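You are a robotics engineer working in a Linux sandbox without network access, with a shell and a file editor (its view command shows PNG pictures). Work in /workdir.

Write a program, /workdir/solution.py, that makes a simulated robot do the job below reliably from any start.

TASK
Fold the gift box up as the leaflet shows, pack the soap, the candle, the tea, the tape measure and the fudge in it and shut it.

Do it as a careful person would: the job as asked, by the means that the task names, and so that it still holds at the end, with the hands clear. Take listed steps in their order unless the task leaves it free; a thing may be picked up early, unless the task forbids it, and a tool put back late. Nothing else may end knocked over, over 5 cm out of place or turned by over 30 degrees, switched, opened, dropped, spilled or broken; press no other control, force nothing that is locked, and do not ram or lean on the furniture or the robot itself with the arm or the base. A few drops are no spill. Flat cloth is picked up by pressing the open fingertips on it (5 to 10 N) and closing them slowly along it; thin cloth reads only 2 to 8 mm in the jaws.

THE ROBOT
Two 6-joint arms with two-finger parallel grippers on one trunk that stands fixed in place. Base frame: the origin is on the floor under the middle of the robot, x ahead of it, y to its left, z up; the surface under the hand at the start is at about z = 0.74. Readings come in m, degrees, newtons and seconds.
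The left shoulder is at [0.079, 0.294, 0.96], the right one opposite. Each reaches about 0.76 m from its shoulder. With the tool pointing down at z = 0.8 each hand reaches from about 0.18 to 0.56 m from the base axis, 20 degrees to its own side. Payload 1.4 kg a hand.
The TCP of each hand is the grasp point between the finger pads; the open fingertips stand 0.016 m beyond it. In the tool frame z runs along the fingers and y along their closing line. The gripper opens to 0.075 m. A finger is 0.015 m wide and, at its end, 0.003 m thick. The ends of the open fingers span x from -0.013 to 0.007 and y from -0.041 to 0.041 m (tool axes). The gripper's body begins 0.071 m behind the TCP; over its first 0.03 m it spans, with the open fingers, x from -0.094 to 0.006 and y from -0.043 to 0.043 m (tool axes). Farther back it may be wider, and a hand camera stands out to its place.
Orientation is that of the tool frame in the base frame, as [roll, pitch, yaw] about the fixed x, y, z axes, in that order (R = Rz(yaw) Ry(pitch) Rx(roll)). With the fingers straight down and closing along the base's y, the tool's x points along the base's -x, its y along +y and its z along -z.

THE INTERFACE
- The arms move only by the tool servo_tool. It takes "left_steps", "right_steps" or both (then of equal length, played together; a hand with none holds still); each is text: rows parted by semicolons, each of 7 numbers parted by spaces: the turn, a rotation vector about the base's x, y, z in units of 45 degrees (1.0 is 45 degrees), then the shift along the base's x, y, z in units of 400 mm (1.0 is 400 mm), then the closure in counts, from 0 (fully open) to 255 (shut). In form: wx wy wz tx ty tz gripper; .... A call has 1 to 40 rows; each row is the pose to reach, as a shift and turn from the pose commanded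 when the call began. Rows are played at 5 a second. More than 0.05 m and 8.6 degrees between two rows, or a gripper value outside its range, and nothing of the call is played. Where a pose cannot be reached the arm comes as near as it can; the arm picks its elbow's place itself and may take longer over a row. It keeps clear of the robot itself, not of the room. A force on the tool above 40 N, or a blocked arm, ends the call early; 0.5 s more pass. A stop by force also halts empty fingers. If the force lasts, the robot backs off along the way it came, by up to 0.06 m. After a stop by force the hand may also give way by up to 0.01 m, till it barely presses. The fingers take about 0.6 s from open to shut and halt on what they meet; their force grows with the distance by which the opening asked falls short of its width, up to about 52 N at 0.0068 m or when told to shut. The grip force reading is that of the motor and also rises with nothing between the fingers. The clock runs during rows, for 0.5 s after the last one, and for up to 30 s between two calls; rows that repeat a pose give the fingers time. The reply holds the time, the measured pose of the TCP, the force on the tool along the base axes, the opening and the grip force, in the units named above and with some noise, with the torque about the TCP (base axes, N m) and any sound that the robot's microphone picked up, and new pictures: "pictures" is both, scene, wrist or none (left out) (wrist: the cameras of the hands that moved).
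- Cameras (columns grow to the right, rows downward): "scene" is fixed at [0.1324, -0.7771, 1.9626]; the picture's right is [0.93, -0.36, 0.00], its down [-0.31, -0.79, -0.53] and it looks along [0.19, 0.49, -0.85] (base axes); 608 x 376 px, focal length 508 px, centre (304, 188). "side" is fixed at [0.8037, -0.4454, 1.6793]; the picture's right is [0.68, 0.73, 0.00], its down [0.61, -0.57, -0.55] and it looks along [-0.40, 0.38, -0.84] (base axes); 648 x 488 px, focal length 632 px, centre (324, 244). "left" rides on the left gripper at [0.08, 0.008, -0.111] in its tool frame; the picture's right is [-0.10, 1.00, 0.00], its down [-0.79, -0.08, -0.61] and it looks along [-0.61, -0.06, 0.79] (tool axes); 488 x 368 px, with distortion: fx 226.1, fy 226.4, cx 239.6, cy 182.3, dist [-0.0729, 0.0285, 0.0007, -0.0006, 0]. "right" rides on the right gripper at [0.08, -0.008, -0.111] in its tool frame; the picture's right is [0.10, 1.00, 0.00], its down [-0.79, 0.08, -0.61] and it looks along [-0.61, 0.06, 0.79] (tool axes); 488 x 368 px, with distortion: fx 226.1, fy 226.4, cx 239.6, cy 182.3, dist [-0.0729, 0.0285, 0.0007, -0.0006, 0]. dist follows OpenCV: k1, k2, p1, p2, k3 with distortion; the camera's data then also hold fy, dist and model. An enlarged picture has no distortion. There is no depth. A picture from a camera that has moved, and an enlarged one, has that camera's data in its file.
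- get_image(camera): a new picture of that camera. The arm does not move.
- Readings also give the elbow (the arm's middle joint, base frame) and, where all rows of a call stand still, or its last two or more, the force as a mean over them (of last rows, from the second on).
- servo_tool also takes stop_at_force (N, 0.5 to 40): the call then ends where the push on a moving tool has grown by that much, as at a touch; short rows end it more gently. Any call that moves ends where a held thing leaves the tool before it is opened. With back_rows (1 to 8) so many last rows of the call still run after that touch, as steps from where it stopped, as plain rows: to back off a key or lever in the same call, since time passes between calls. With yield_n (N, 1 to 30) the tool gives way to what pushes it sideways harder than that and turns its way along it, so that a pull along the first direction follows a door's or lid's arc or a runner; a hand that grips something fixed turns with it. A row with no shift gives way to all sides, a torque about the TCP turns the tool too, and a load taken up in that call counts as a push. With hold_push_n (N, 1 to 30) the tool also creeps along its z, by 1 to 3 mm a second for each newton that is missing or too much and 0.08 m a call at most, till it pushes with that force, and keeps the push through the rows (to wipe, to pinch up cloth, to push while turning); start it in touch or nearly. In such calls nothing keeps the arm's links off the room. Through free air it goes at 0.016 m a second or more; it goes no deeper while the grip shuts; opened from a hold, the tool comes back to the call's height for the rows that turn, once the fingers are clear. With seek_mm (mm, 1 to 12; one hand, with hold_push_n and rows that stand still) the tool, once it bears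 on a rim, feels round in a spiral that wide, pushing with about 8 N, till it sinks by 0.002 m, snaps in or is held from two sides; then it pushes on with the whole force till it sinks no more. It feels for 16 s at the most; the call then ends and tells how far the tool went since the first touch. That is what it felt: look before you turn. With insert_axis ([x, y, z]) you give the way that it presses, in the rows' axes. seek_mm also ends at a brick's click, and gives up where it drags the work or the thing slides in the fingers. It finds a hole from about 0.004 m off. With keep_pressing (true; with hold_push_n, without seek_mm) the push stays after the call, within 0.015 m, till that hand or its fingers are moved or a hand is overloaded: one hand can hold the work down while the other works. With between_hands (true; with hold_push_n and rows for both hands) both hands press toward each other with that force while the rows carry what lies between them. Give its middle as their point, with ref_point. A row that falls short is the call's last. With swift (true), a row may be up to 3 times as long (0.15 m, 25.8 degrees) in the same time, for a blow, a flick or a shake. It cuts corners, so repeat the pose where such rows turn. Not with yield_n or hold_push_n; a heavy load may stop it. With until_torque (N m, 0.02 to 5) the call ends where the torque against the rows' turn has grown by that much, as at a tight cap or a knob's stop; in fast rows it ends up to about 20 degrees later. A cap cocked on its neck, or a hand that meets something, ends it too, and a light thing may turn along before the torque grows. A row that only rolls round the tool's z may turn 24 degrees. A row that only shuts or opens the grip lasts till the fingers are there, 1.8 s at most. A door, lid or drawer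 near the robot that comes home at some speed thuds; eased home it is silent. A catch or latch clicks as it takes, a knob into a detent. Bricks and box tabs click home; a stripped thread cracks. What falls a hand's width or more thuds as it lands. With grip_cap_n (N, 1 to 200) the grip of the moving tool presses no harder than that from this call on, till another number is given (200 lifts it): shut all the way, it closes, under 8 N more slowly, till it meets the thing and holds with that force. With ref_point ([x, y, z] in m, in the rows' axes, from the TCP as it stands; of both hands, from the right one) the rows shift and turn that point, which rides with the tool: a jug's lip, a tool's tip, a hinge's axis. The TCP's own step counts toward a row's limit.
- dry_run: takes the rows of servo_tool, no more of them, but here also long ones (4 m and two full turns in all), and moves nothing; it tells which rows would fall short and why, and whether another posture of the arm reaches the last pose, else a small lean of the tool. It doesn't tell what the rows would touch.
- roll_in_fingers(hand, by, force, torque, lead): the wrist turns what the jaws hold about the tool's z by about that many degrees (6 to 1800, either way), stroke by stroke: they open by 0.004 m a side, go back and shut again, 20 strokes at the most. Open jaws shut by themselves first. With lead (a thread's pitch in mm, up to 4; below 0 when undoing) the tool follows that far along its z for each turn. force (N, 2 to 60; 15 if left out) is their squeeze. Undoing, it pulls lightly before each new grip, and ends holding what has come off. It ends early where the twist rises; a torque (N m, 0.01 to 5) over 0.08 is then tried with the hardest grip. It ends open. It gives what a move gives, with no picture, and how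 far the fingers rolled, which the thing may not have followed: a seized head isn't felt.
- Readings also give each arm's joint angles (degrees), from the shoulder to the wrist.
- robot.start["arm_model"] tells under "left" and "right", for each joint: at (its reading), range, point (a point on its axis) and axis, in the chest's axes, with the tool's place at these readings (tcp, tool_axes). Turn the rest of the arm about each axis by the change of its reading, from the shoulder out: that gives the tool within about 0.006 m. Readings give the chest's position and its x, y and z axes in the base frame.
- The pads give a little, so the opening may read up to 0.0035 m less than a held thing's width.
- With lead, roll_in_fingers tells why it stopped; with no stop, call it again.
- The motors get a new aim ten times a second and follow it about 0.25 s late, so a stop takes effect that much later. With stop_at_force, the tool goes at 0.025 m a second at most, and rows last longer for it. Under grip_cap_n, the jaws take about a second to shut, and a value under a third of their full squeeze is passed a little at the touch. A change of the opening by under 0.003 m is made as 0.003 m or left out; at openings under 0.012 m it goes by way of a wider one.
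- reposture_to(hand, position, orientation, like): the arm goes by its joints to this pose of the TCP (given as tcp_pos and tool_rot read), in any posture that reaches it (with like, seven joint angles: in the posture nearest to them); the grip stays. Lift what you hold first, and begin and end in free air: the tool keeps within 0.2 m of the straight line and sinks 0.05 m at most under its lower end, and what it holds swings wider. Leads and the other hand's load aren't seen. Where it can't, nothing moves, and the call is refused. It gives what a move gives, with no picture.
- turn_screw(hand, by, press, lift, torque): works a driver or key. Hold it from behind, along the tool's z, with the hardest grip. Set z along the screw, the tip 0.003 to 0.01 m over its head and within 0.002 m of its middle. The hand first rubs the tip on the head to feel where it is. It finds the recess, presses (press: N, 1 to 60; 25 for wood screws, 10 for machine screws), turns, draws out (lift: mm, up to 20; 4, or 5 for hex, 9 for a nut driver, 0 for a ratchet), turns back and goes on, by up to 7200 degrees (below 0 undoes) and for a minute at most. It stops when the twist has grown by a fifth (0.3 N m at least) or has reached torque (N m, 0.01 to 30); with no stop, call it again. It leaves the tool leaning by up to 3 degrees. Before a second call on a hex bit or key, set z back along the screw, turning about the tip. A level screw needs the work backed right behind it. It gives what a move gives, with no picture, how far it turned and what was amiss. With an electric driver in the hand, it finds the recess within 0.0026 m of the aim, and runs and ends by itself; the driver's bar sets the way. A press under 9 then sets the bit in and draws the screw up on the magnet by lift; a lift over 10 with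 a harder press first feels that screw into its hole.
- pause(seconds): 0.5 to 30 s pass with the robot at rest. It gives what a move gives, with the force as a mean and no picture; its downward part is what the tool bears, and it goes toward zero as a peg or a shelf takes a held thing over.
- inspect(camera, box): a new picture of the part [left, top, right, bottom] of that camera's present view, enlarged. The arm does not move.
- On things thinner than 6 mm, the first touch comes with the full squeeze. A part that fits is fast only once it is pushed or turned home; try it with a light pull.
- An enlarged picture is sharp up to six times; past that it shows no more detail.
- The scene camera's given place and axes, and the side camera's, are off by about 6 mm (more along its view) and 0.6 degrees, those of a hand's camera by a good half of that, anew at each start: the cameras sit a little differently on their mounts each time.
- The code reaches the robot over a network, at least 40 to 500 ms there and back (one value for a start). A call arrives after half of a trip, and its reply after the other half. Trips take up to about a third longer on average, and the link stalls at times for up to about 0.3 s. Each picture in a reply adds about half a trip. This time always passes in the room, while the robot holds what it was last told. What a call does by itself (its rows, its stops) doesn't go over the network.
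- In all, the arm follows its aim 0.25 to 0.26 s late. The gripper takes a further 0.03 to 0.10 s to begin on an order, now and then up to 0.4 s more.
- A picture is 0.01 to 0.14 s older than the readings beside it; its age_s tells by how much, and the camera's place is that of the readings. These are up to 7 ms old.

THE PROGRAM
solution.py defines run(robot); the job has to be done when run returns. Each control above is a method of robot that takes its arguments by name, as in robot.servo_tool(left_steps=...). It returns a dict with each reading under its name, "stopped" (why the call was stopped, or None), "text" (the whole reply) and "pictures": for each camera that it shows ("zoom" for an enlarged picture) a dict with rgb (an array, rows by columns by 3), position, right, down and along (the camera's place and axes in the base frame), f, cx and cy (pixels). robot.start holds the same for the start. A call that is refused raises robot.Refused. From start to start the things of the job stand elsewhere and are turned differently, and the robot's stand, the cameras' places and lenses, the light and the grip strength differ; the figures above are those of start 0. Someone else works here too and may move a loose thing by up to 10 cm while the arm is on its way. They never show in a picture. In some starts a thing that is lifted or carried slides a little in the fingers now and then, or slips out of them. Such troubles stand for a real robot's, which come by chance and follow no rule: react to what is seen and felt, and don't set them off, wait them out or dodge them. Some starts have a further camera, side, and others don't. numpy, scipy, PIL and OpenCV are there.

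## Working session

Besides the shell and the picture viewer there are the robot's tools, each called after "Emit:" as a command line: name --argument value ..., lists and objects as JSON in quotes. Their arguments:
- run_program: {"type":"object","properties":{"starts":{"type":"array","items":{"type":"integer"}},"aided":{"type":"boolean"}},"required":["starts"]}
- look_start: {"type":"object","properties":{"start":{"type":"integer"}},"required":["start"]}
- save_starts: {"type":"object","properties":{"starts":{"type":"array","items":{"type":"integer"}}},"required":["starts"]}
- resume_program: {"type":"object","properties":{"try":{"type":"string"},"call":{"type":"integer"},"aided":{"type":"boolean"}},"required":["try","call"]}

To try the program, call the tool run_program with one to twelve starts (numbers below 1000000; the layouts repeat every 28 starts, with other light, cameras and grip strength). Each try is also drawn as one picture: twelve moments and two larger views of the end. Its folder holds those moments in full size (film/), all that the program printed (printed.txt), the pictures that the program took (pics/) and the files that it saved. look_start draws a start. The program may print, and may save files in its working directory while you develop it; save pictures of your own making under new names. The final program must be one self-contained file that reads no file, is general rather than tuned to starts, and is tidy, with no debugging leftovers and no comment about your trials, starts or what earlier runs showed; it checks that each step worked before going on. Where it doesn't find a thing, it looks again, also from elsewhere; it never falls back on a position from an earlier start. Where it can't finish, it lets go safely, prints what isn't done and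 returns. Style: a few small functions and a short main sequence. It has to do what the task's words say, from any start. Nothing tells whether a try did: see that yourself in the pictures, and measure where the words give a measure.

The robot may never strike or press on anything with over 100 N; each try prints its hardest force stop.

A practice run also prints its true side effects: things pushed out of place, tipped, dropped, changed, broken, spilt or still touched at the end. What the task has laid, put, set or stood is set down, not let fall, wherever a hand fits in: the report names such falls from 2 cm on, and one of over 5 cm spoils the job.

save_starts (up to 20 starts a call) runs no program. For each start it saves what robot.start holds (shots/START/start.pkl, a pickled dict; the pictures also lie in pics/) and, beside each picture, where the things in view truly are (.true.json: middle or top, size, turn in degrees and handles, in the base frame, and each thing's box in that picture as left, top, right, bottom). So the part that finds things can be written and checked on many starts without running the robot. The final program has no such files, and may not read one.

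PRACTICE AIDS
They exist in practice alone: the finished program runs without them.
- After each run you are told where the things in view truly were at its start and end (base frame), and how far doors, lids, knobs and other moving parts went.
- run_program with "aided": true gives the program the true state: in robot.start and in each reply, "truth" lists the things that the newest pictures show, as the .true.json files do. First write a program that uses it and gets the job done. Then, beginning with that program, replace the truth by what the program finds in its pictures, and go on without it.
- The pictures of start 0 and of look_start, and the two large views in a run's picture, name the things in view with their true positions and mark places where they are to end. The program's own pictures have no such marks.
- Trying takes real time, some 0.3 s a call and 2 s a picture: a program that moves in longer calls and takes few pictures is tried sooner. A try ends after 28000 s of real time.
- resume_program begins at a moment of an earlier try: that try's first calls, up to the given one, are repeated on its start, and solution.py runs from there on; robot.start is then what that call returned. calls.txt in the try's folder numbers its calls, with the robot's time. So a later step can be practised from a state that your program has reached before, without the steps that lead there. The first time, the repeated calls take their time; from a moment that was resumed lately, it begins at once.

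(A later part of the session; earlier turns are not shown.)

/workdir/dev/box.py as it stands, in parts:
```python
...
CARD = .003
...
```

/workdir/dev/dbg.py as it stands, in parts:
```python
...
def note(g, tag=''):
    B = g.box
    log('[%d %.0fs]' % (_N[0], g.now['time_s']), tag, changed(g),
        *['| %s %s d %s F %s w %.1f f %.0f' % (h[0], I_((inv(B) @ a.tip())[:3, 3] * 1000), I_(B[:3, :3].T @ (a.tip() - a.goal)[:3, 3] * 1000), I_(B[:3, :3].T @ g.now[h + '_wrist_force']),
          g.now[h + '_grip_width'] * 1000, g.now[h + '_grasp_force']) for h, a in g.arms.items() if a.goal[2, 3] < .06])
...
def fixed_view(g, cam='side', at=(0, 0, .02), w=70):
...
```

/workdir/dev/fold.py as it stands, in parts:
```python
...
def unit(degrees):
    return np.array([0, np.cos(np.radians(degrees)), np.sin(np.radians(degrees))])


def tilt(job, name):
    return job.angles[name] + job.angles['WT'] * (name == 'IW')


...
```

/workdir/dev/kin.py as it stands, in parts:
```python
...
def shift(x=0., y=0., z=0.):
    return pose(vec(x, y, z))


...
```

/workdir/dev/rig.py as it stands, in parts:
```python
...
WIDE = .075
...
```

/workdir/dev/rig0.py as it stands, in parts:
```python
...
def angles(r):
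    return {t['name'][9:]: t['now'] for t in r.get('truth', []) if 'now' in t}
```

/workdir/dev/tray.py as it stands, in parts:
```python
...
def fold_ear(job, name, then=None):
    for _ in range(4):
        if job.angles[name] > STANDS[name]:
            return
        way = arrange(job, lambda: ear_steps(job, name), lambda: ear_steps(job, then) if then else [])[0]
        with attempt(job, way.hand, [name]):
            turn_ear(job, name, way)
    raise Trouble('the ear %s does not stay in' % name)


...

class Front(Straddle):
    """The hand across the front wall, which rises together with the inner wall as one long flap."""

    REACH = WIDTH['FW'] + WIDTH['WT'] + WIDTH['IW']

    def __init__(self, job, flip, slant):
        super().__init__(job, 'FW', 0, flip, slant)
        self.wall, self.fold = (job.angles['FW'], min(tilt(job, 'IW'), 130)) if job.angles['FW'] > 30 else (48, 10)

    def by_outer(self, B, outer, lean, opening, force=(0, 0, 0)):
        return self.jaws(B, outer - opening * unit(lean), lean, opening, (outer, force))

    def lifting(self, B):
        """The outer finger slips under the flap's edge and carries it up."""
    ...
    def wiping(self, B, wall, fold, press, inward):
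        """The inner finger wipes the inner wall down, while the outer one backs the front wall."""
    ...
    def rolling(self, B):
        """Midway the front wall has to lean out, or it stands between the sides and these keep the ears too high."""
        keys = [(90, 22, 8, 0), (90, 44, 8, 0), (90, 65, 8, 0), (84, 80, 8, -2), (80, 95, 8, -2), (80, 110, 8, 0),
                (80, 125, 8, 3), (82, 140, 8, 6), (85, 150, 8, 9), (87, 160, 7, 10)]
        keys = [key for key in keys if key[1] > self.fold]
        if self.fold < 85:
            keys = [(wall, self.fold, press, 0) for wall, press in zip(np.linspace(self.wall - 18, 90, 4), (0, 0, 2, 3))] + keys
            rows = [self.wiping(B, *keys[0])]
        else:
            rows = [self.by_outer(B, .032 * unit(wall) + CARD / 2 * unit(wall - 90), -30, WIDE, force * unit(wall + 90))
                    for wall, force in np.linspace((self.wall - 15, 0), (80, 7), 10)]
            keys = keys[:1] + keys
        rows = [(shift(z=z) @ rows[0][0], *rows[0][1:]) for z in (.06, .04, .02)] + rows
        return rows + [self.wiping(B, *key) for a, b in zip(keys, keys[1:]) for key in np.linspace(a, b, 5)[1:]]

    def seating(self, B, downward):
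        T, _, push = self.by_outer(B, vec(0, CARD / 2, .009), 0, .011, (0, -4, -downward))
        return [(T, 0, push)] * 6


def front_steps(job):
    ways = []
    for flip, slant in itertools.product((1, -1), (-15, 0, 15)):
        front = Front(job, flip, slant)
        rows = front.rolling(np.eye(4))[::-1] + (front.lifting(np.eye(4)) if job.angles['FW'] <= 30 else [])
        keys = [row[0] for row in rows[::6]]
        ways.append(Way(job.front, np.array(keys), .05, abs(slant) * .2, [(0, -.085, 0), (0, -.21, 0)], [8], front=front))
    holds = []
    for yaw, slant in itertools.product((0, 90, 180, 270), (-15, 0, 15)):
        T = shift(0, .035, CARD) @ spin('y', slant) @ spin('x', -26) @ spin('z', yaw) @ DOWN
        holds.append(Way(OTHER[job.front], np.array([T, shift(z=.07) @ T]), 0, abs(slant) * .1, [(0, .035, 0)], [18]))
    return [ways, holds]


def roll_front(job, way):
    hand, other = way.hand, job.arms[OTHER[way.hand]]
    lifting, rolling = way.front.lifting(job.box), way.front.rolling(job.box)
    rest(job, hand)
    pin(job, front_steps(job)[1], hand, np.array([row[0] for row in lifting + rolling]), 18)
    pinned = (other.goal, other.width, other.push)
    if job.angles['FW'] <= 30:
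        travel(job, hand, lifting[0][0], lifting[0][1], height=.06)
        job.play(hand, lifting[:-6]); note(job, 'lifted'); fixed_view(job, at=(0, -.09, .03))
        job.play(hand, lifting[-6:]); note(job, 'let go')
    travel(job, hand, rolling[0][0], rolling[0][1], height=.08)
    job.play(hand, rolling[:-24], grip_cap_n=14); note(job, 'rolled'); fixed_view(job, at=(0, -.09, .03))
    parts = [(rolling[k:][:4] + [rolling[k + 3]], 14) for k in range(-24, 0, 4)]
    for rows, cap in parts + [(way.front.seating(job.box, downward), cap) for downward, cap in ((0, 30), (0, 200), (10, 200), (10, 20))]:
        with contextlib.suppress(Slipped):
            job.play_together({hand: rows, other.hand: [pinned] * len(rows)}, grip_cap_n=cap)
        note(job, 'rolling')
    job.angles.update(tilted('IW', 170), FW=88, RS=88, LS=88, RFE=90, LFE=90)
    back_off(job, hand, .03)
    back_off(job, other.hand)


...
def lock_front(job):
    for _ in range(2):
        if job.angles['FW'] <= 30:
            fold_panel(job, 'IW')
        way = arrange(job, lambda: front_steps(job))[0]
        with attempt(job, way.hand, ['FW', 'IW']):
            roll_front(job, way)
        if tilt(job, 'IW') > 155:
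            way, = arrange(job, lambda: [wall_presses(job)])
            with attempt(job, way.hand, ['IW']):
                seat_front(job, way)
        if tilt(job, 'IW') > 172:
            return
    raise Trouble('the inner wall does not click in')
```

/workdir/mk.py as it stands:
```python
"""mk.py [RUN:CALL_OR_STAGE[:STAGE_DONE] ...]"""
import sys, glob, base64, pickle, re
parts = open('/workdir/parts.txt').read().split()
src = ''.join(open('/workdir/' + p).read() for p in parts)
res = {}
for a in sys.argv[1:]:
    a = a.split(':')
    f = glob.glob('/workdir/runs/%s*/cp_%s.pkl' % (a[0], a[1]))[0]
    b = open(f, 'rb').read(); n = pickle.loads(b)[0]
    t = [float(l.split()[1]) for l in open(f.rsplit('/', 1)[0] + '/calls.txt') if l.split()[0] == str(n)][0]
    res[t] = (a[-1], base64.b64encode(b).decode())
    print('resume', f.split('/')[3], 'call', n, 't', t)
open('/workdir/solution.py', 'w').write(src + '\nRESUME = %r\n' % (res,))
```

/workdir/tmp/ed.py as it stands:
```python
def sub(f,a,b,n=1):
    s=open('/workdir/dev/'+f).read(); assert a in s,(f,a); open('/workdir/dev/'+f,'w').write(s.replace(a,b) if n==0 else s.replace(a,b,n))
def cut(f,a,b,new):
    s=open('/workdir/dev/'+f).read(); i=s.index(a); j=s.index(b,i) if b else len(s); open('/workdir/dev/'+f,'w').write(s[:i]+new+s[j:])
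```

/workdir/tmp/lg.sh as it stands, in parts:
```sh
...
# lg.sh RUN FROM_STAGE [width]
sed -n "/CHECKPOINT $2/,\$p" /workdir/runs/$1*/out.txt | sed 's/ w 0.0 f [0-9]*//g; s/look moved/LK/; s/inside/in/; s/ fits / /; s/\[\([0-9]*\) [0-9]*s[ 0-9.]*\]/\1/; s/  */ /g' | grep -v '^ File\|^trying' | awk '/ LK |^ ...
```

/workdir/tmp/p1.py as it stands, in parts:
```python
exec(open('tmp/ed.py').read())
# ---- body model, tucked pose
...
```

View /workdir/runs/076_start1/sheet.png

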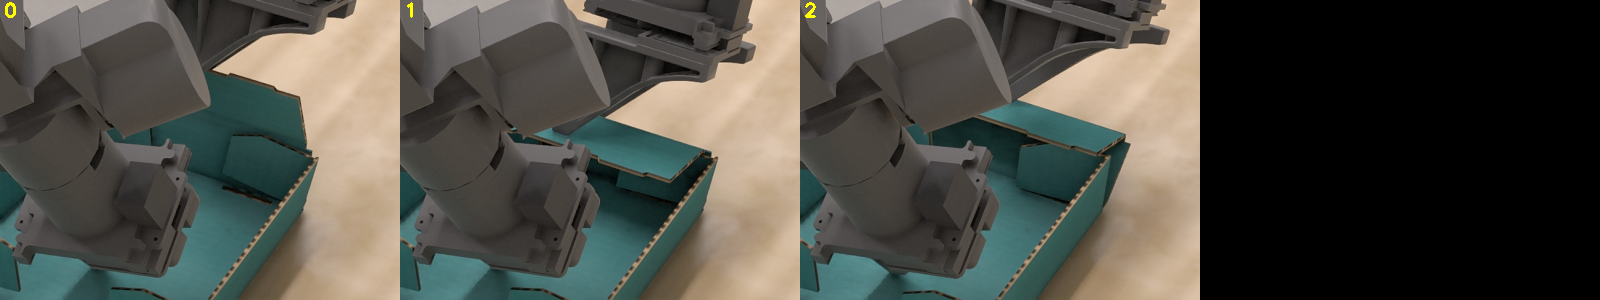

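```bash
cd /workdir && ls -l --time-style=full-iso runs/076_start1 | awk '{print $7, $9}' | head -20; for r in 055 056 057; do echo == $r; sed 's/ w 0.0 f [0-9]*//g; s/  */ /g' runs/${r}_start8/out.txt | grep -n -i "roll\|click\|seat\|lifted\|wip\|pinch" | cut -c1-200 | head -34; done
```

```text
 
00:00:00.000000000 calls.txt
02:14:34.007969841 cp_386.pkl
02:15:54.078579297 cp_407.pkl
02:16:27.402580890 film
00:00:00.000000000 film.png
02:15:54.078579297 out.txt
02:15:53.743249926 pics
01:53:58.945316197 printed.txt
02:15:06.626577028 sheet.png
01:53:58.358516397 solution.py
02:15:53.762579282 views.pkl
== 055
2:[332 834s] rolling FW=90.2 IW=16.6 LBE=82.1 LFE=99.4 LS=84.1 RBE=82.3 RFE=102.7 RS=83.4 WT=63.9 | box 0,0,0 | l -0,-81,50 d -0,5,-8 F -2,1,7 w 47.7 f 2 | r 5,37,-2 d 5,2,-5 F -1,1,21
3:[333 836s] rolling FW=81.1 IW=17.8 LFE=89.0 LS=89.4 RFE=91.9 RS=89.9 WT=89.1 | box 0,0,0 | l -1,-86,41 d -1,-2,-11 F 3,1,6 w 42.6 f 1 | r 5,37,-2 d 5,2,-5 F -2,0,20
4:[334 838s] rolling WT=90.4 | box 0,0,0 | l -0,-84,41 d -0,-3,-4 F 2,0,8 w 40.0 f 2 | r 5,37,-2 d 5,2,-5 F -1,-1,20
5:[335 840s] rolling FW=81.8 IW=24.6 RFE=91.2 WT=87.6 | box 0,0,0 | l -1,-82,40 d -1,-1,3 F 1,-3,10 w 37.1 f 1 | r 5,37,-2 d 5,2,-5 F -2,-0,20
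7:[336 842s] rolling FW=83.6 IW=46.4 RFE=89.3 WT=78.8 | box 1,-0,0 | l 1,-82,39 d 0,0,0 F 0,-0,1 w 30.1 f 6 | r 3,37,3 d 3,2,-0 F 0,2,6
9:[337 844s] rolling FW=88.5 IW=53.6 WT=96.2 | box 1,-0,0 | l -2,-82,26 d 0,0,0 F -0,-0,2 w 24.0 f 2 | r 3,36,4 d 3,1,1 F 1,1,1
10:[338 846s] rolling IW=63.6 | box 0,0,0 | l -2,-84,25 d -2,4,5 F 2,-2,6 w 18.2 f 10 | r 3,36,4 d 3,1,1 F -0,0,1
11:[339 848s] rolling | box 0,0,0 | l -3,-82,25 d -3,7,8 F 2,-4,4 w 18.6 f 10 | r 3,36,4 d 3,1,1 F -1,0,1
12:[340 850s] seating | box 0,0,0 | l -2,-82,23 d -2,6,9 F -1,-4,17 w 18.9 f 12 | r 3,36,4 d 3,1,1 F -0,1,0
13:[341 852s] seating IW=66.8 WT=93.4 | box 0,0,0 | l -2,-82,23 d -2,6,9 F -3,-4,18 w 18.2 f 30 | r 3,36,4 d 3,1,1 F 0,0,-0
16:[352 880s] rolling BW=-1.6 FW=37.3 IW=43.4 LFE=81.4 LS=86.4 RFE=81.4 RS=86.4 WT=74.4 | box 0,0,0 | l -11,-86,56 d -11,-0,-3 F -5,-3,14 w 46.4 f 0 | r -5,31,15 d -5,-4,12 F -0,-0,1
17:[353 882s] rolling BW=-0.2 FW=4.7 IW=40.3 LFE=80.4 LS=84.4 RFE=80.0 RS=81.3 WT=62.3 | box 5,11,1 | l -2,-108,28 d -2,-24,-24 F 2,-2,2 w 43.5 f 0 | r -5,31,15 d -5,-4,12 F 1,-0,0
18:[354 883s] rolling FW=17.2 IW=37.3 LS=87.4 WT=55.2 | box 3,16,1 | l 0,-106,24 d 0,-24,-20 F 2,-2,2 w 40.6 f 0 | r -6,32,15 d -6,-3,12 F 0,0,1
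19:[355 885s] rolling FW=18.4 LS=84.8 | box 2,23,1 | l 1,-99,17 d 1,-18,-20 F 1,-2,0 w 34.6 f 0 | r -6,32,15 d -6,-3,12 F -0,0,1
20:[356 887s] rolling FW=17.6 | box 1,30,0 | l -2,-95,15 d -2,-12,-15 F 2,-2,1 w 29.8 f 1 | r -6,32,15 d -6,-3,12 F 0,-0,1
21:[357 888s] rolling FW=19.2 | box -0,35,0 | l -4,-91,13 d -4,-6,-11 F 0,-0,0 w 23.7 f 0 | r -5,32,14 d -5,-3,11 F 0,-0,1
23:[358 891s] rolling FW=25.5 IW=21.4 WT=54.3 | box 1,40,0 | l -3,-89,18 d 0,0,0 F -0,1,1 w 15.4 f 5 | r -5,32,14 d -5,-3,11 F -1,-1,0
24:[359 892s] rolling FW=35.6 IW=14.8 WT=47.6 | box -1,55,1 | l -5,-71,25 d -5,18,8 F 2,-3,3 w 11.5 f 11 | r -5,32,14 d -5,-3,11 F 0,1,-0
25:[360 894s] seating FW=22.5 WT=64.8 | box -1,55,1 | l -6,-75,16 d -6,12,3 F -2,-3,11 w 12.5 f 16 | r -5,32,14 d -5,-3,11 F 0,-0,0
26:[361 896s] seating FW=21.3 IW=12.4 WT=68.0 | box -1,55,1 | l -6,-76,15 d -6,12,1 F -2,-4,13 w 12.2 f 31 | r -5,32,14 d -5,-3,11 F -0,0,-0
29:[375 939s] rolling FW=15.2 IW=28.7 WT=56.8 | box -1,23,0 | l 2,-98,35 d 2,-12,-24 F -0,-1,1 w 47.4 f 0 | r 13,26,30 d 13,-9,27 F 1,0,1
30:[376 940s] rolling FW=17.7 WT=55.2 | box -1,23,0 | l -1,-105,23 d -1,-21,-29 F 1,-1,1 w 44.2 f 0 | r 13,26,30 d 13,-9,27 F -0,-1,1
31:[377 942s] rolling | box -1,23,0 | l -1,-105,17 d -1,-24,-27 F 1,-2,1 w 39.7 f 0 | r 14,27,29 d 14,-8,26 F 0,-0,0
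32:[378 944s] rolling FW=18.6 LFE=83.0 | box -1,25,0 | l -1,-98,16 d -1,-16,-21 F 2,-2,-0 w 35.8 f 0 | r 14,27,29 d 14,-8,26 F 0,1,-0
33:[379 947s] rolling FW=19.4 | box -0,29,0 | l -1,-94,13 d -1,-11,-16 F 2,-2,1 w 29.8 f 0 | r 14,27,29 d 14,-8,26 F 0,-0,0
34:[380 948s] rolling FW=20.5 | box -1,35,0 | l -2,-90,13 d -2,-5,-11 F -1,-1,1 w 23.7 f 0 | r 14,27,29 d 14,-8,26 F -0,0,-0
35:[381 950s] rolling FW=29.4 IW=19.0 WT=53.2 | box -2,39,0 | l -4,-86,19 d -4,2,-1 F 1,-2,2 w 16.3 f 4 | r 14,27,29 d 14,-8,26 F -0,0,0
36:[382 952s] rolling FW=42.2 IW=11.3 WT=43.2 | box -3,52,0 | l -3,-70,27 d -3,19,9 F 2,-3,3 w 10.9 f 8 | r 14,27,29 d 14,-8,26 F -0,-1,1
37:[383 954s] seating FW=32.9 IW=12.4 WT=55.6 | box -3,52,0 | l -4,-74,21 d -4,14,7 F -0,-5,13 w 12.5 f 16 | r 15,27,29 d 15,-8,26 F 0,-0,0
38:[384 956s] seating FW=31.1 IW=10.8 WT=59.2 | box -3,53,0 | l -4,-74,20 d -4,14,7 F -2,-4,13 w 12.2 f 28 | r 15,27,28 d 15,-8,25 F 1,-1,0
40:TROUBLE the inner wall does not click in
== 056
2:[332 835s] rolling FW=80.8 IW=18.3 LBE=82.1 LFE=89.1 LS=89.9 RBE=82.3 RFE=90.8 RS=90.2 WT=90.1 | box 0,0,0 | l -1,-86,40 d -1,-3,-12 F 1,1,5 w 47.4 f 2 | r 4,37,-1 d 4,2,-4 F -0,0,20
3:[333 837s] rolling IW=19.2 RFE=89.9 | box 0,0,0 | l 1,-84,41 d 1,-4,-3 F 3,-1,9 w 44.5 f 1 | r 4,37,-1 d 4,2,-4 F -1,0,19
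4:[334 840s] rolling FW=89.4 IW=33.6 WT=96.6 | box 0,0,0 | l -1,-74,22 d -1,5,-13 F 1,-1,3 w 41.3 f 0 | r 4,37,-1 d 4,2,-4 F -1,-0,20
5:[335 841s] rolling IW=46.0 WT=97.6 | box 0,0,0 | l -1,-75,15 d -1,4,-9 F 2,-3,6 w 35.2 f 2 | r 4,37,-1 d 4,2,-4 F 0,1,20
7:[336 843s] rolling IW=55.4 | box 0,0,0 | l 0,-77,10 d 0,0,0 F 0,0,0 w 30.1 f 3 | r 2,35,3 d 0,0,0 F 1,2,6
9:[337 845s] rolling IW=58.6 | box 0,0,0 | l 0,-78,10 d 0,0,0 F 1,1,-0 w 27.8 f 3 | r 3,35,4 d 0,0,0 F 0,3,4
10:[338 847s] rolling IW=71.3 LS=89.2 RS=89.2 WT=90.5 | box 0,1,0 | l -1,-79,11 d -1,9,0 F 3,-6,-1 w 22.4 f 25 | r 4,37,-1 d 4,2,-4 F 1,1,19
11:[339 849s] rolling IW=108.9 LS=88.4 RS=88.4 WT=71.3 | box 0,1,0 | l -1,-84,11 d -1,3,1 F 1,-5,1 w 8.6 f 44 | r 4,37,-1 d 4,2,-4 F 1,1,20
12:[340 851s] rolling | box 0,1,0 | l -1,-85,13 d -1,3,2 F 2,-5,-6 w 8.6 f 44 | r 5,37,-1 d 5,2,-4 F 1,2,21
13:[341 853s] rolling | box 0,1,0 | l -2,-85,9 d -2,3,-2 F -3,-5,17 w 8.6 f 44 | r 4,37,-1 d 4,2,-4 F 0,2,20
14:[342 855s] rolling IW=108.1 WT=72.1 | box 0,1,0 | l -2,-85,8 d -2,2,-2 F -1,-5,17 w 9.0 f 23 | r 4,37,-1 d 4,2,-4 F 0,3,20
== 057
1: NOTE 351 heard: click, click
24:CHECKPOINT seat 378
```

```bash
cd /workdir && sed 's/ w 0.0 f [0-9]*//g; s/  */ /g' runs/056_start8/out.txt | sed -n '1p;14,24p' | cut -c1-220; echo; sed 's/ w 0.0 f [0-9]*//g; s/  */ /g' runs/057_start8/out.txt | sed -n '1,26p' | cut -c1-200; grep -n "rolling\|lifted\|seat" runs/064_start8/out.txt | cut -c1-200 | head -30
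```

```text
[322 799s] pin at [(0, 0.035, 0)]: [5.264 0.054] | box 0,0,0
[342 855s] rolling IW=108.1 WT=72.1 | box 0,1,0 | l -2,-85,8 d -2,2,-2 F -1,-5,17 w 9.0 f 23 | r 4,37,-1 d 4,2,-4 F 0,3,20
[345 862s] look IW=103.4 WT=75.5 | box 0,1,0 | l -5,-84,73 d -5,4,3 F 0,1,-0 w 30.4 f 0 | r -1,35,70 d -1,-0,-0 F 0,-0,-0
CHECKPOINT front 345
[352 877s] pressed LF inside 12 to 42 lean 30 | box 0,0,0 | r 7,339,-5 d 7,-0,-6 F -1,-4,24 w 74.2 f 0
[354 888s] top LF=36.9 | box -0,3,0 | r 6,330,8 d 6,7,-9 F -1,4,20 w 37.1 f 8
[357 894s] look LF=15.2 | box 0,0,0 | r 3,316,85 d 3,1,-4 F -0,0,-2 w 73.6 f 0
[363 904s] pressed LF inside 29 to 82 lean 38 | box 0,0,0 | r 5,323,-5 d 5,0,-8 F -2,1,25 w 73.6 f 0
[365 911s] top LF=79.7 | box 0,0,0 | r 2,305,12 d 2,-0,-9 F 2,1,22 w 47.7 f 0
[368 916s] look LF=39.4 | box 0,0,0 | r -1,293,91 d -1,3,-2 F 1,-1,-2 w 74.9 f 0
[374 926s] pressed LF inside 36 to 158 lean 38 | box 0,0,0 | r 6,315,-3 d 6,-0,-6 F -1,2,25 w 74.6 f 0
[376 936s] top LF=162.2 | box 0,0,0 | r 4,278,1 d 4,-6,-9 F 1,4,24 w 11.8 f 0

 NOTE 351 heard: click, click
[352 878s] on top FW=89.5 IW=93.9 LBE=82.1 LFE=89.6 LS=88.9 RBE=82.3 RFE=89.6 RS=88.9 WT=85.2 | box 0,0,0 | l -0,-86,52 d -0,1,0 F 0,1,19
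 [-60.3, 0.1, 0.0, 94.4, 54.5, 90.7, -0.3]
right_elbow: [0.07, -0.3181, 1.2241]
left joints allow a turn about the tool's z of: [80.0, -160.0]
chest position: [-0.0003, -0.0002, 0.9599]
chest axes: [[1.0, 0.0, 0.0002], [0.0, 1.0, 0.0001], [-0.0002, -0.0001, 1.0]]
stops so far: 1, the hardest at 40 N
[354 881s] off | box 0,0,0 | l -3,-83,73 d -3,4,3 F 0,0,-1
[360 890s] on top IW=88.8 WT=90.4 | box 0,0,0 | l 2,-89,51 d 2,-2,-1 F 1,1,29
s: [-60.3, 0.0, 0.0, 94.5, 54.5, 90.8, -0.3]
right_elbow: [0.07, -0.317, 1.224]
left joints allow a turn about the tool's z of: [80.0, -160.0]
chest position: [-0.0004, -0.0002, 0.9599]
chest axes: [[1.0, 0.0, 0.0004], [0.0, 1.0, 0.0001], [-0.0004, -0.0001, 1.0]]
stops so far: 1, the hardest at 40 N
[362 893s] off | box 0,0,0 | l -3,-85,75 d -3,2,5 F 2,-0,-2
[368 902s] on top | box 0,0,0 | l 46,-89,52 d 1,-2,0 F -0,1,27

[370 905s] off | box 0,0,0 | l 43,-86,77 d -2,1,7 F 1,-0,-1
[376 914s] on top | box 0,0,0 | l -43,-90,49 d 2,-3,-3 F 1,1,29

[378 917s] off | box 0,0,0 | l -45,-86,73 d 0,1,3 F 0,-0,-2
CHECKPOINT seat 378
[384 936s] pressed RLW inside 12 to 42 lean 30 | box 0,0,0 | r 115,238,-0 d 8,-4,-1 F -3,2,26 w 74.6 f 0
[386 947s] top | box 1,-0,0 | r 94,240,14 d 3,-2,-3 F 1,2,21 w 35.5 f 0
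109:[324 916s] rolling IW=122.7 LBE=78.6 LS=60.5 RFE=82.8 WT=15.5 | box -1,-6,-1 | l 7,-101,36 d 7,-18,-16 F 2,-1,2 w 45.8 f 0 | r -15,37,5 d -15,2,2 F 0,-1,24 w 0.0 f 39
110:[325 918s] rolling IW=126.9 | box -1,-6,-1 | l 8,-101,31 d 8,-21,-13 F 2,-1,3 w 42.6 f 0 | r -15,37,5 d -15,2,2 F 1,-0,24 w 0.0 f 39
111:[326 920s] rolling FW=13.3 IW=147.8 RFE=84.4 WT=16.6 | box -1,-6,-1 | l 9,-87,24 d 9,-8,-11 F 2,-3,2 w 40.0 f 1 | r -16,36,5 d -16,1,2 F 0,-0,24 w 0.0 f 40
112:[327 921s] rolling FW=14.4 IW=79.6 RFE=82.8 WT=8.5 | box -1,-6,-1 | l 7,-74,13 d 7,5,-11 F 2,-1,1 w 37.1 f 0 | r -16,36,5 d -16,1,2 F 1,-0,24 w 0.0 f 40
113:[328 923s] rolling LFE=87.5 | box -1,-6,-1 | l 6,-66,10 d 6,13,-7 F 4,-1,2 w 31.0 f 0 | r -16,36,5 d -16,1,2 F -1,1,23 w 0.0 f 40
114:[329 924s] rolling LFE=90.3 | box -1,-6,-1 | l 6,-67,9 d 6,15,-3 F 3,-0,8 w 25.0 f 0 | r -16,36,5 d -16,1,2 F 0,-0,24 w 0.0 f 39
115:[330 926s] rolling LFE=81.8 | box -1,-6,-1 | l -7,-66,15 d -7,21,4 F 1,-1,0 w 0.0 f 12 | r -16,36,5 d -16,1,2 F 0,-0,23 w 0.0 f 39
116:[331 928s] rolling  | box -1,-6,-1 | l -7,-66,15 d -7,22,5 F 1,-2,1 w 0.0 f 11 | r -16,36,5 d -16,1,2 F 1,-1,24 w 0.0 f 39
117:[332 930s] rolling  | box -1,-6,-1 | l -4,-70,4 d -4,17,-7 F 0,-1,6 w 0.0 f 12 | r -16,36,5 d -16,1,2 F -0,0,23 w 0.0 f 40
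118:[333 932s] rolling  | box -1,-6,-1 | l -4,-70,4 d -4,17,-7 F -0,-2,6 w 0.0 f 12 | r -16,36,5 d -16,1,2 F 1,-0,23 w 0.0 f 40
121:[346 974s] rolling FW=10.6 IW=73.4 LBE=74.6 WT=7.7 | box -12,-7,-5 | l 11,-103,32 d 11,-21,-21 F 1,-1,-0 w 45.8 f 0 | r -1,43,6 d -1,8,3 F 5,-0,26 w 0.0 f 40
122:[347 976s] rolling FW=13.6 | box -12,-7,-5 | l 10,-100,27 d 10,-21,-17 F 1,-2,1 w 42.6 f 0 | r -1,43,6 d -1,8,3 F 4,0,26 w 0.0 f 40
123:[348 978s] rolling RFE=89.2 | box -12,-7,-5 | l 9,-80,21 d 9,-2,-13 F 1,-2,0 w 39.7 f 0 | r -1,43,6 d -1,8,3 F 4,-0,26 w 0.0 f 40
124:[349 979s] rolling RFE=98.2 | box -12,-7,-5 | l 7,-73,12 d 7,6,-12 F 2,-0,1 w 36.8 f 0 | r -1,43,6 d -1,8,3 F 4,-0,26 w 0.0 f 39
125:[350 981s] rolling RFE=105.6 | box -12,-7,-5 | l 2,-66,7 d 2,13,-9 F 2,-1,1 w 30.7 f 0 | r -2,43,5 d -2,8,2 F 4,0,26 w 0.0 f 40
126:[351 982s] rolling RFE=82.8 | box -12,-7,-5 | l -1,-64,5 d -1,17,-7 F -1,0,3 w 24.6 f 0 | r -2,43,5 d -2,8,2 F 3,0,25 w 0.0 f 40
127:[352 984s] rolling  | box -13,-7,-5 | l -7,-67,13 d -7,21,3 F 2,-2,-0 w 0.0 f 29 | r -2,43,6 d -2,8,3 F 5,-0,25 w 0.0 f 40
128:[353 986s] rolling  | box -13,-7,-5 | l -7,-66,13 d -7,21,3 F 2,-1,0 w 0.0 f 29 | r -2,43,6 d -2,8,3 F 3,-1,25 w 0.0 f 40
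129:[354 988s] rolling  | box -13,-7,-6 | l -4,-69,4 d -4,19,-6 F -0,-1,4 w 0.0 f 29 | r -2,43,6 d -2,8,3 F 3,-1,24 w 0.0 f 40
130:[355 990s] rolling  | box -13,-7,-5 | l -4,-69,4 d -4,19,-6 F 0,-1,5 w 0.0 f 29 | r -2,43,6 d -2,8,3 F 3,-1,26 w 0.0 f 40
```

```bash
cd /workdir && python3 - <<'E'
exec(open('tmp/ed.py').read())
cut('tray.py', "        keys = [(90, 22, 8, 0)", "    def seating", '''        keys = [(90, 22, 8, 0), (90, 44, 8, 0), (88, 62, 8, -1), (80, 80, 8, -4), (75, 98, 9, -5), (75, 108, 10, -4),
                (78, 120, 10, 0), (82, 132, 8, 3), (84, 142, 8, 6), (86, 152, 8, 9), (87, 160, 7, 10)]
        keys = [key for key in keys if key[1] > min(self.fold, 107)]
        if self.fold < 75:
            keys = [(wall, self.fold, press, 0) for wall, press in zip(np.linspace(self.wall - 18, 90, 4), (0, 0, 2, 3))] + keys
            rows = [self.wiping(B, *keys[0])]
        else:
            low = max(12, self.wall - 12)
            pushes = [(low, beyond, 0) for beyond in np.linspace(.035, .005, 5)] + list(np.linspace((low, 0, 2), (72, 0, 6), 12))
            rows = [self.by_outer(B, .032 * unit(wall) + CARD / 2 * unit(wall - 90) + (0, beyond, 0), -30, WIDE, force * unit(wall + 90)) for wall, beyond, force in pushes]
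            keys = [(74, self.fold - 8, 0, 0)] + keys
        rows = [(shift(z=z) @ rows[0][0], *rows[0][1:]) for z in (.06, .04, .02)] + rows
        return rows + [self.wiping(B, *key) for a, b in zip(keys, keys[1:]) for key in np.linspace(a, b, 5)[1:]]

''')
sub('tray.py', "if job.angles['FW'] > 30 else (48, 10)", "if begun(job) else (48, 10)")
sub('tray.py', "(front.lifting(np.eye(4)) if job.angles['FW'] <= 30 else [])", "([] if begun(job) else front.lifting(np.eye(4)))")
sub('tray.py', "    if job.angles['FW'] <= 30:\n        travel", "    if not begun(job):\n        travel")
sub('tray.py', "        if job.angles['FW'] <= 30:\n            fold_panel", "        if not begun(job):\n            fold_panel")
sub('tray.py', "class Front(Straddle):", '''def begun(job):
    return job.angles['FW'] > 30 or tilt(job, 'IW') > 45


class Front(Straddle):''')
sub('tray.py', "rolling[:-24], grip_cap_n=14); note(job, 'rolled'); fixed_view(job, at=(0, -.09, .03))", "rolling[:-NN], grip_cap_n=14); note(job, 'rolled')")
sub('tray.py', "for k in range(-24, 0, 4)]", "for k in range(-NN, 0, 4)]")
sub('tray.py', "    pinned = (other.goal", "    NN = 24 if begun(job) else 36\n    pinned = (other.goal")
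sub('tray.py', "((0, 30), (0, 200), (10, 200), (10, 20))", "((0, 30), (0, 200), (10, 200), (20, 10))")
sub('tray.py', "; note(job, 'lifted'); fixed_view(job, at=(0, -.09, .03))", "; note(job, 'lifted')")
sub('tray.py', "    for _ in range(2):\n        if not begun", "    for _ in range(4):\n        if not begun")
E
python3 mk.py 074_start1:359:ears
```

```text
resume 074_start1 call 359 t 859.3
```

Emit:
resume_program --try "074_start1" --call 359 --aided true

```text
start 1: the program ran to its end; ended at 986 s after 51 calls; force stops 0; side effects: gift tea on the floor; gift box front is still touched; gift box roll is still touched; gift box inner is still touched; picture: runs/077_start1/film.png
truly, at the start (base frame, m): gift box middle [0.38, 0.093, 0.741], turned 156.0 degrees; soap middle [0.312, 0.461, 0.75], turned 132.0 degrees; gift box inside top [0.379, 0.091, 0.743], turned 156.0 degrees; candle middle [0.427, 0.374, 0.75], turned 95.0 degrees; tea middle [0.545, 0.331, 0.75], turned 177.0 degrees; tape measure middle [0.326, -0.393, 0.749], turned -90.0 degrees; fudge middle [0.54, -0.351, 0.75], turned 144.0 degrees; gift box right side middle [0.279, 0.138, 0.741], turned to 0.0 degrees (shut 90.0, open 0.0); gift box right front ear middle [0.326, 0.245, 0.741], turned to -0.0 degrees (shut 90.0, open 0.0); gift box right back ear middle [0.232, 0.032, 0.741], turned to 0.0 degrees (shut 90.0, open 0.0); gift box front wall middle [0.427, 0.199, 0.741], turned to -0.0 degrees (shut 90.0, open 0.0); gift box wall top middle [0.439, 0.225, 0.741], turned to -0.0 degrees (shut 90.0, open 0.0); gift box inner wall middle [0.45, 0.25, 0.741], turned to 0.0 degrees (shut 90.0, open 0.0); gift box back wall middle [0.333, -0.013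, 0.741], turned to -0.0 degrees (shut 90.0, open 0.0); gift box left side middle [0.482, 0.048, 0.741], turned to 0.0 degrees (shut 90.0, open 0.0); gift box left front ear middle [0.529, 0.155, 0.741], turned to -0.0 degrees (shut 90.0, open 0.0)
truly, at the end (base frame, m): gift box middle [-0.109, 0.591, 0.933], turned -59.0 degrees; soap middle [0.262, 0.556, 0.75], turned -120.0 degrees; candle middle [0.353, 0.557, 0.75], turned -168.0 degrees; tea middle [0.102, 1.02, 0.024], turned -69.0 degrees; tape measure middle [0.275, -0.553, 0.749], turned -59.0 degrees; fudge middle [0.385, -0.556, 0.75], turned 151.0 degrees; gift box front wall middle [-0.121, 0.533, 1.033], turned to 6.7 degrees (shut 90.0, open 0.0); gift box wall top middle [-0.121, 0.52, 1.057], turned to 9.7 degrees (shut 90.0, open 0.0); gift box inner wall middle [-0.099, 0.527, 1.069], turned to 71.4 degrees (shut 90.0, open 0.0); gift box right front ear middle [-0.057, 0.503, 0.991], turned to 89.7 degrees (shut 90.0, open 0.0); gift box left front ear middle [-0.123, 0.603, 1.044], turned to 87.2 degrees (shut 90.0, open 0.0); gift box right side middle [-0.044, 0.523, 0.901], turned to 66.3 degrees (shut 90.0, open 0.0); gift box left side middle [-0.13, 0.67, 0.978], turned to 81.8 degrees (shut 90.0, open 0.0); gift box left back ear middle [-0.103, 0.696, 0.891], turned to 86.1 degrees (shut 90.0, open 0.0); gift box back wall middle [-0.095, 0.651, 0.834], turned to -0.6 degrees (shut 90.0, open 0.0); gift box right back ear middle [-0.032, 0.594, 0.816], turned to 36.9 degrees (shut 90.0, open 0.0)
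truly, parts that move: gift box right side turns from 90 (shut) to 0 (open) degrees: 0 at the start, 0 to 87.8 on the way, 66.3 at the end; gift box right front ear turns from 90 (shut) to 0 (open) degrees: -0 at the start, -0 to 110.2 on the way, 89.7 at the end; gift box right back ear turns from 90 (shut) to 0 (open) degrees: 0 at the start, 0 to 90.8 on the way, 36.9 at the end; gift box front wall turns from 90 (shut) to 0 (open) degrees: -0 at the start, -0 to 92.5 on the way, 6.7 at the end; gift box wall top turns from 90 (shut) to 0 (open) degrees: -0 at the start, -0 to 59.5 on the way, 9.7 at the end; gift box inner wall turns from 90 (shut) to 0 (open) degrees: 0 at the start, 0 to 122.1 on the way, 71.4 at the end; gift box back wall turns from 90 (shut) to 0 (open) degrees: -0 at the start, -0.6 to 8.7 on the way, -0.6 at the end; gift box left side turns from 90 (shut) to 0 (open) degrees: 0 at the start, 0 to 82 on the way, 81.8 at the end
```

```bash
cd /workdir; cat > tmp/o.sh <<'E'
#!/bin/bash
# o.sh RUN [width] [sed range]
sed -n "${3:-1,\$}p" /workdir/runs/$1*/out.txt | sed 's/ w 0.0 f [0-9]*//g; s/look moved/LK/; s/inside/in/; s/ fits / /; s/\[\([0-9]*\) [0-9]*s[ 0-9.]*\]/\1/; s/; the commanded pose is now the measured one//; s/  */ /g' | cut -c1-${2:-200}
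E
chmod +x tmp/o.sh; tmp/o.sh 077
```

```text
360 pin at [(0, 0.035, 0)]: [4.966 0.049] 
366 lifted FW=90.1 IW=14.5 LBE=87.0 LFE=90.0 RBE=90.8 RFE=89.9 RS=83.0 WT=5.8 | r 1,28,9 d 1,-7,6 F 1,1,22
367 let go FW=45.0 IW=9.9 LFE=87.5 LS=81.9 WT=1.4 | r 2,28,9 d 2,-7,6 F 1,3,22
369 rolled FW=92.5 IW=25.2 LFE=106.9 RFE=110.2 WT=31.6 | r 2,28,9 d 2,-7,6 F 1,2,22
370 rolling LFE=104.4 RFE=108.1 WT=46.8 | r 2,28,9 d 2,-7,6 F 1,2,23
371 rolling FW=89.6 IW=30.4 LFE=98.6 RFE=95.7 WT=54.2 | r 2,28,9 d 2,-7,6 F -0,2,22
372 rolling FW=85.4 IW=60.7 LFE=91.2 RFE=88.8 RS=84.5 | l 2,-89,40 d 2,2,-12 F 2,3,5 w 55.4 f 3 | r 2,28,9 d 2,-7,6 F 0,1,22
373 rolling FW=87.9 IW=90.1 LFE=89.3 RS=85.3 WT=49.9 | l 2,-96,29 d 2,-6,-17 F 2,2,4 w 55.2 f 2 | r 2,28,9 d 2,-7,6 F 0,2,22
374 rolling IW=91.7 | l 3,-83,20 d 3,-3,-19 F 2,1,3 w 43.7 f 1 | r 2,28,9 d 2,-7,6 F 1,1,20
375 rolling IW=94.0 WT=46.5 | l 3,-78,14 d 3,-1,-15 F 2,-3,3 w 38.4 f 2 | r 2,28,8 d 2,-7,5 F 0,2,22
376 rolling IW=100.5 WT=45.8 | l 4,-80,10 d 4,-2,-12 F 2,-4,4 w 34.4 f 3 | r 2,28,8 d 2,-7,5 F 1,3,22
 NOTE 377 stopped in row 2 (left hand): the held thing left the tool [0.3, -0.4, 1.0] [-0.6, -2.1, 4.8]
377 rolling FW=88.7 IW=103.8 RS=86.0 | l 3,-81,6 d 0,0,0 F -0,0,1 w 31.9 f 3 | r 4,30,4 d 0,0,0 F 1,2,5
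378 rolling IW=110.8 RFE=89.5 WT=47.2 | l 4,-83,7 d 4,-2,-5 F 0,-4,5 w 25.4 f 7 | r 1,28,9 d 1,-7,6 F 1,0,17
379 rolling FW=90.6 IW=122.1 LFE=90.0 RS=87.6 WT=57.1 | l 3,-93,4 d 3,-6,-6 F 3,-6,-2 w 8.6 f 28 | r 1,27,9 d 1,-8,6 F 1,-0,18
380 rolling IW=120.7 WT=58.7 | l 2,-93,5 d 2,-5,-6 F 3,-5,-2 w 8.6 f 28 | r 2,27,9 d 2,-8,6 F 1,1,18
381 rolling | l 3,-92,6 d 3,-5,-4 F 2,-6,9 w 8.6 f 28 | r 2,28,9 d 2,-7,6 F 2,0,18
382 rolling IW=119.9 WT=59.5 | l 5,-93,7 d 5,-5,-3 F 2,-5,18 w 8.6 f 28 | r 1,28,9 d 1,-7,6 F 1,-0,17
386 LK -3,-3,-0 209/1 err -2,0,-0.6 IW=51.5(+1.4) FW=51.6(-4.2) LFE=87.5(+2.5) RBE=90.7(+3.0) RS=83.2(-1.8)
387 pin at [(0, 0.035, 0)]: [5.264 0.063] IW=70.3
392 rolled FW=90.8 LFE=93.7 RFE=93.0 WT=32.2 | l -2,-67,51 d -2,3,1 F -0,-4,-3 w 75.0 f 1 | r -1,33,8 d -1,-2,5 F 2,4,25
393 rolling FW=27.9 IW=88.5 LFE=87.6 RFE=89.3 WT=36.5 | l 5,-120,22 d 5,-31,-24 F 2,-0,2 w 55.0 f 0 | r -1,33,8 d -1,-2,5 F 1,2,25
394 rolling FW=48.7 IW=70.9 WT=32.0 | l 7,-101,16 d 7,-21,-23 F 3,-4,2 w 43.9 f 15 | r -1,33,8 d -1,-2,5 F 2,4,26
395 rolling FW=53.1 WT=28.8 | l 8,-100,17 d 8,-23,-12 F 3,-6,6 w 43.5 f 13 | r -1,33,8 d -1,-2,5 F 2,3,25
396 rolling FW=55.5 | l 9,-100,17 d 9,-22,-5 F 4,-8,8 w 43.5 f 13 | r -1,33,8 d -1,-2,5 F 0,3,26
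397 rolling FW=56.6 | l 9,-101,16 d 9,-21,1 F 3,-8,12 w 43.5 f 13 | r -1,33,8 d -1,-2,5 F 1,4,26
398 rolling | l 10,-100,16 d 10,-18,4 F 0,-7,12 w 43.5 f 13 | r -1,33,8 d -1,-2,5 F 1,3,26
399 rolling FW=69.3 WT=17.6 | l 7,-92,20 d 7,-5,9 F 4,-6,5 w 43.0 f 30 | r -1,33,8 d -1,-2,5 F 3,3,26
400 rolling FW=70.0 IW=72.2 WT=16.1 | l 7,-92,19 d 7,-5,9 F 3,-6,6 w 42.8 f 50 | r -1,33,8 d -1,-2,5 F 1,4,26
401 rolling FW=55.0 IW=73.2 WT=33.8 | l 8,-105,14 d 8,-17,3 F 3,-10,13 w 42.8 f 50 | r -1,33,8 d -1,-2,5 F 0,4,26
402 rolling FW=50.4 WT=40.0 | l 9,-109,10 d 9,-21,-1 F 4,-9,20 w 43.3 f 9 | r -1,33,8 d -1,-2,5 F 1,3,26
 unsure 23 193
 NOTE 407 heard: thud
 unsure 0 50
410 LK 232,-150,-18 0/50 UNSURE err 493,-2,-138.4 BOXWRONG FW=6.7(-10.7)! IW=40.6(+51.9)! RS=66.3(+21.7)! LS=81.8(+67.2)! RBE=36.9(+56.8)!
spot [0.307 0.161] 172 score 12.0 (here -99.0)
drag 0/11 by -40,271 0,-45
TROUBLE no hold to slide the box by
```

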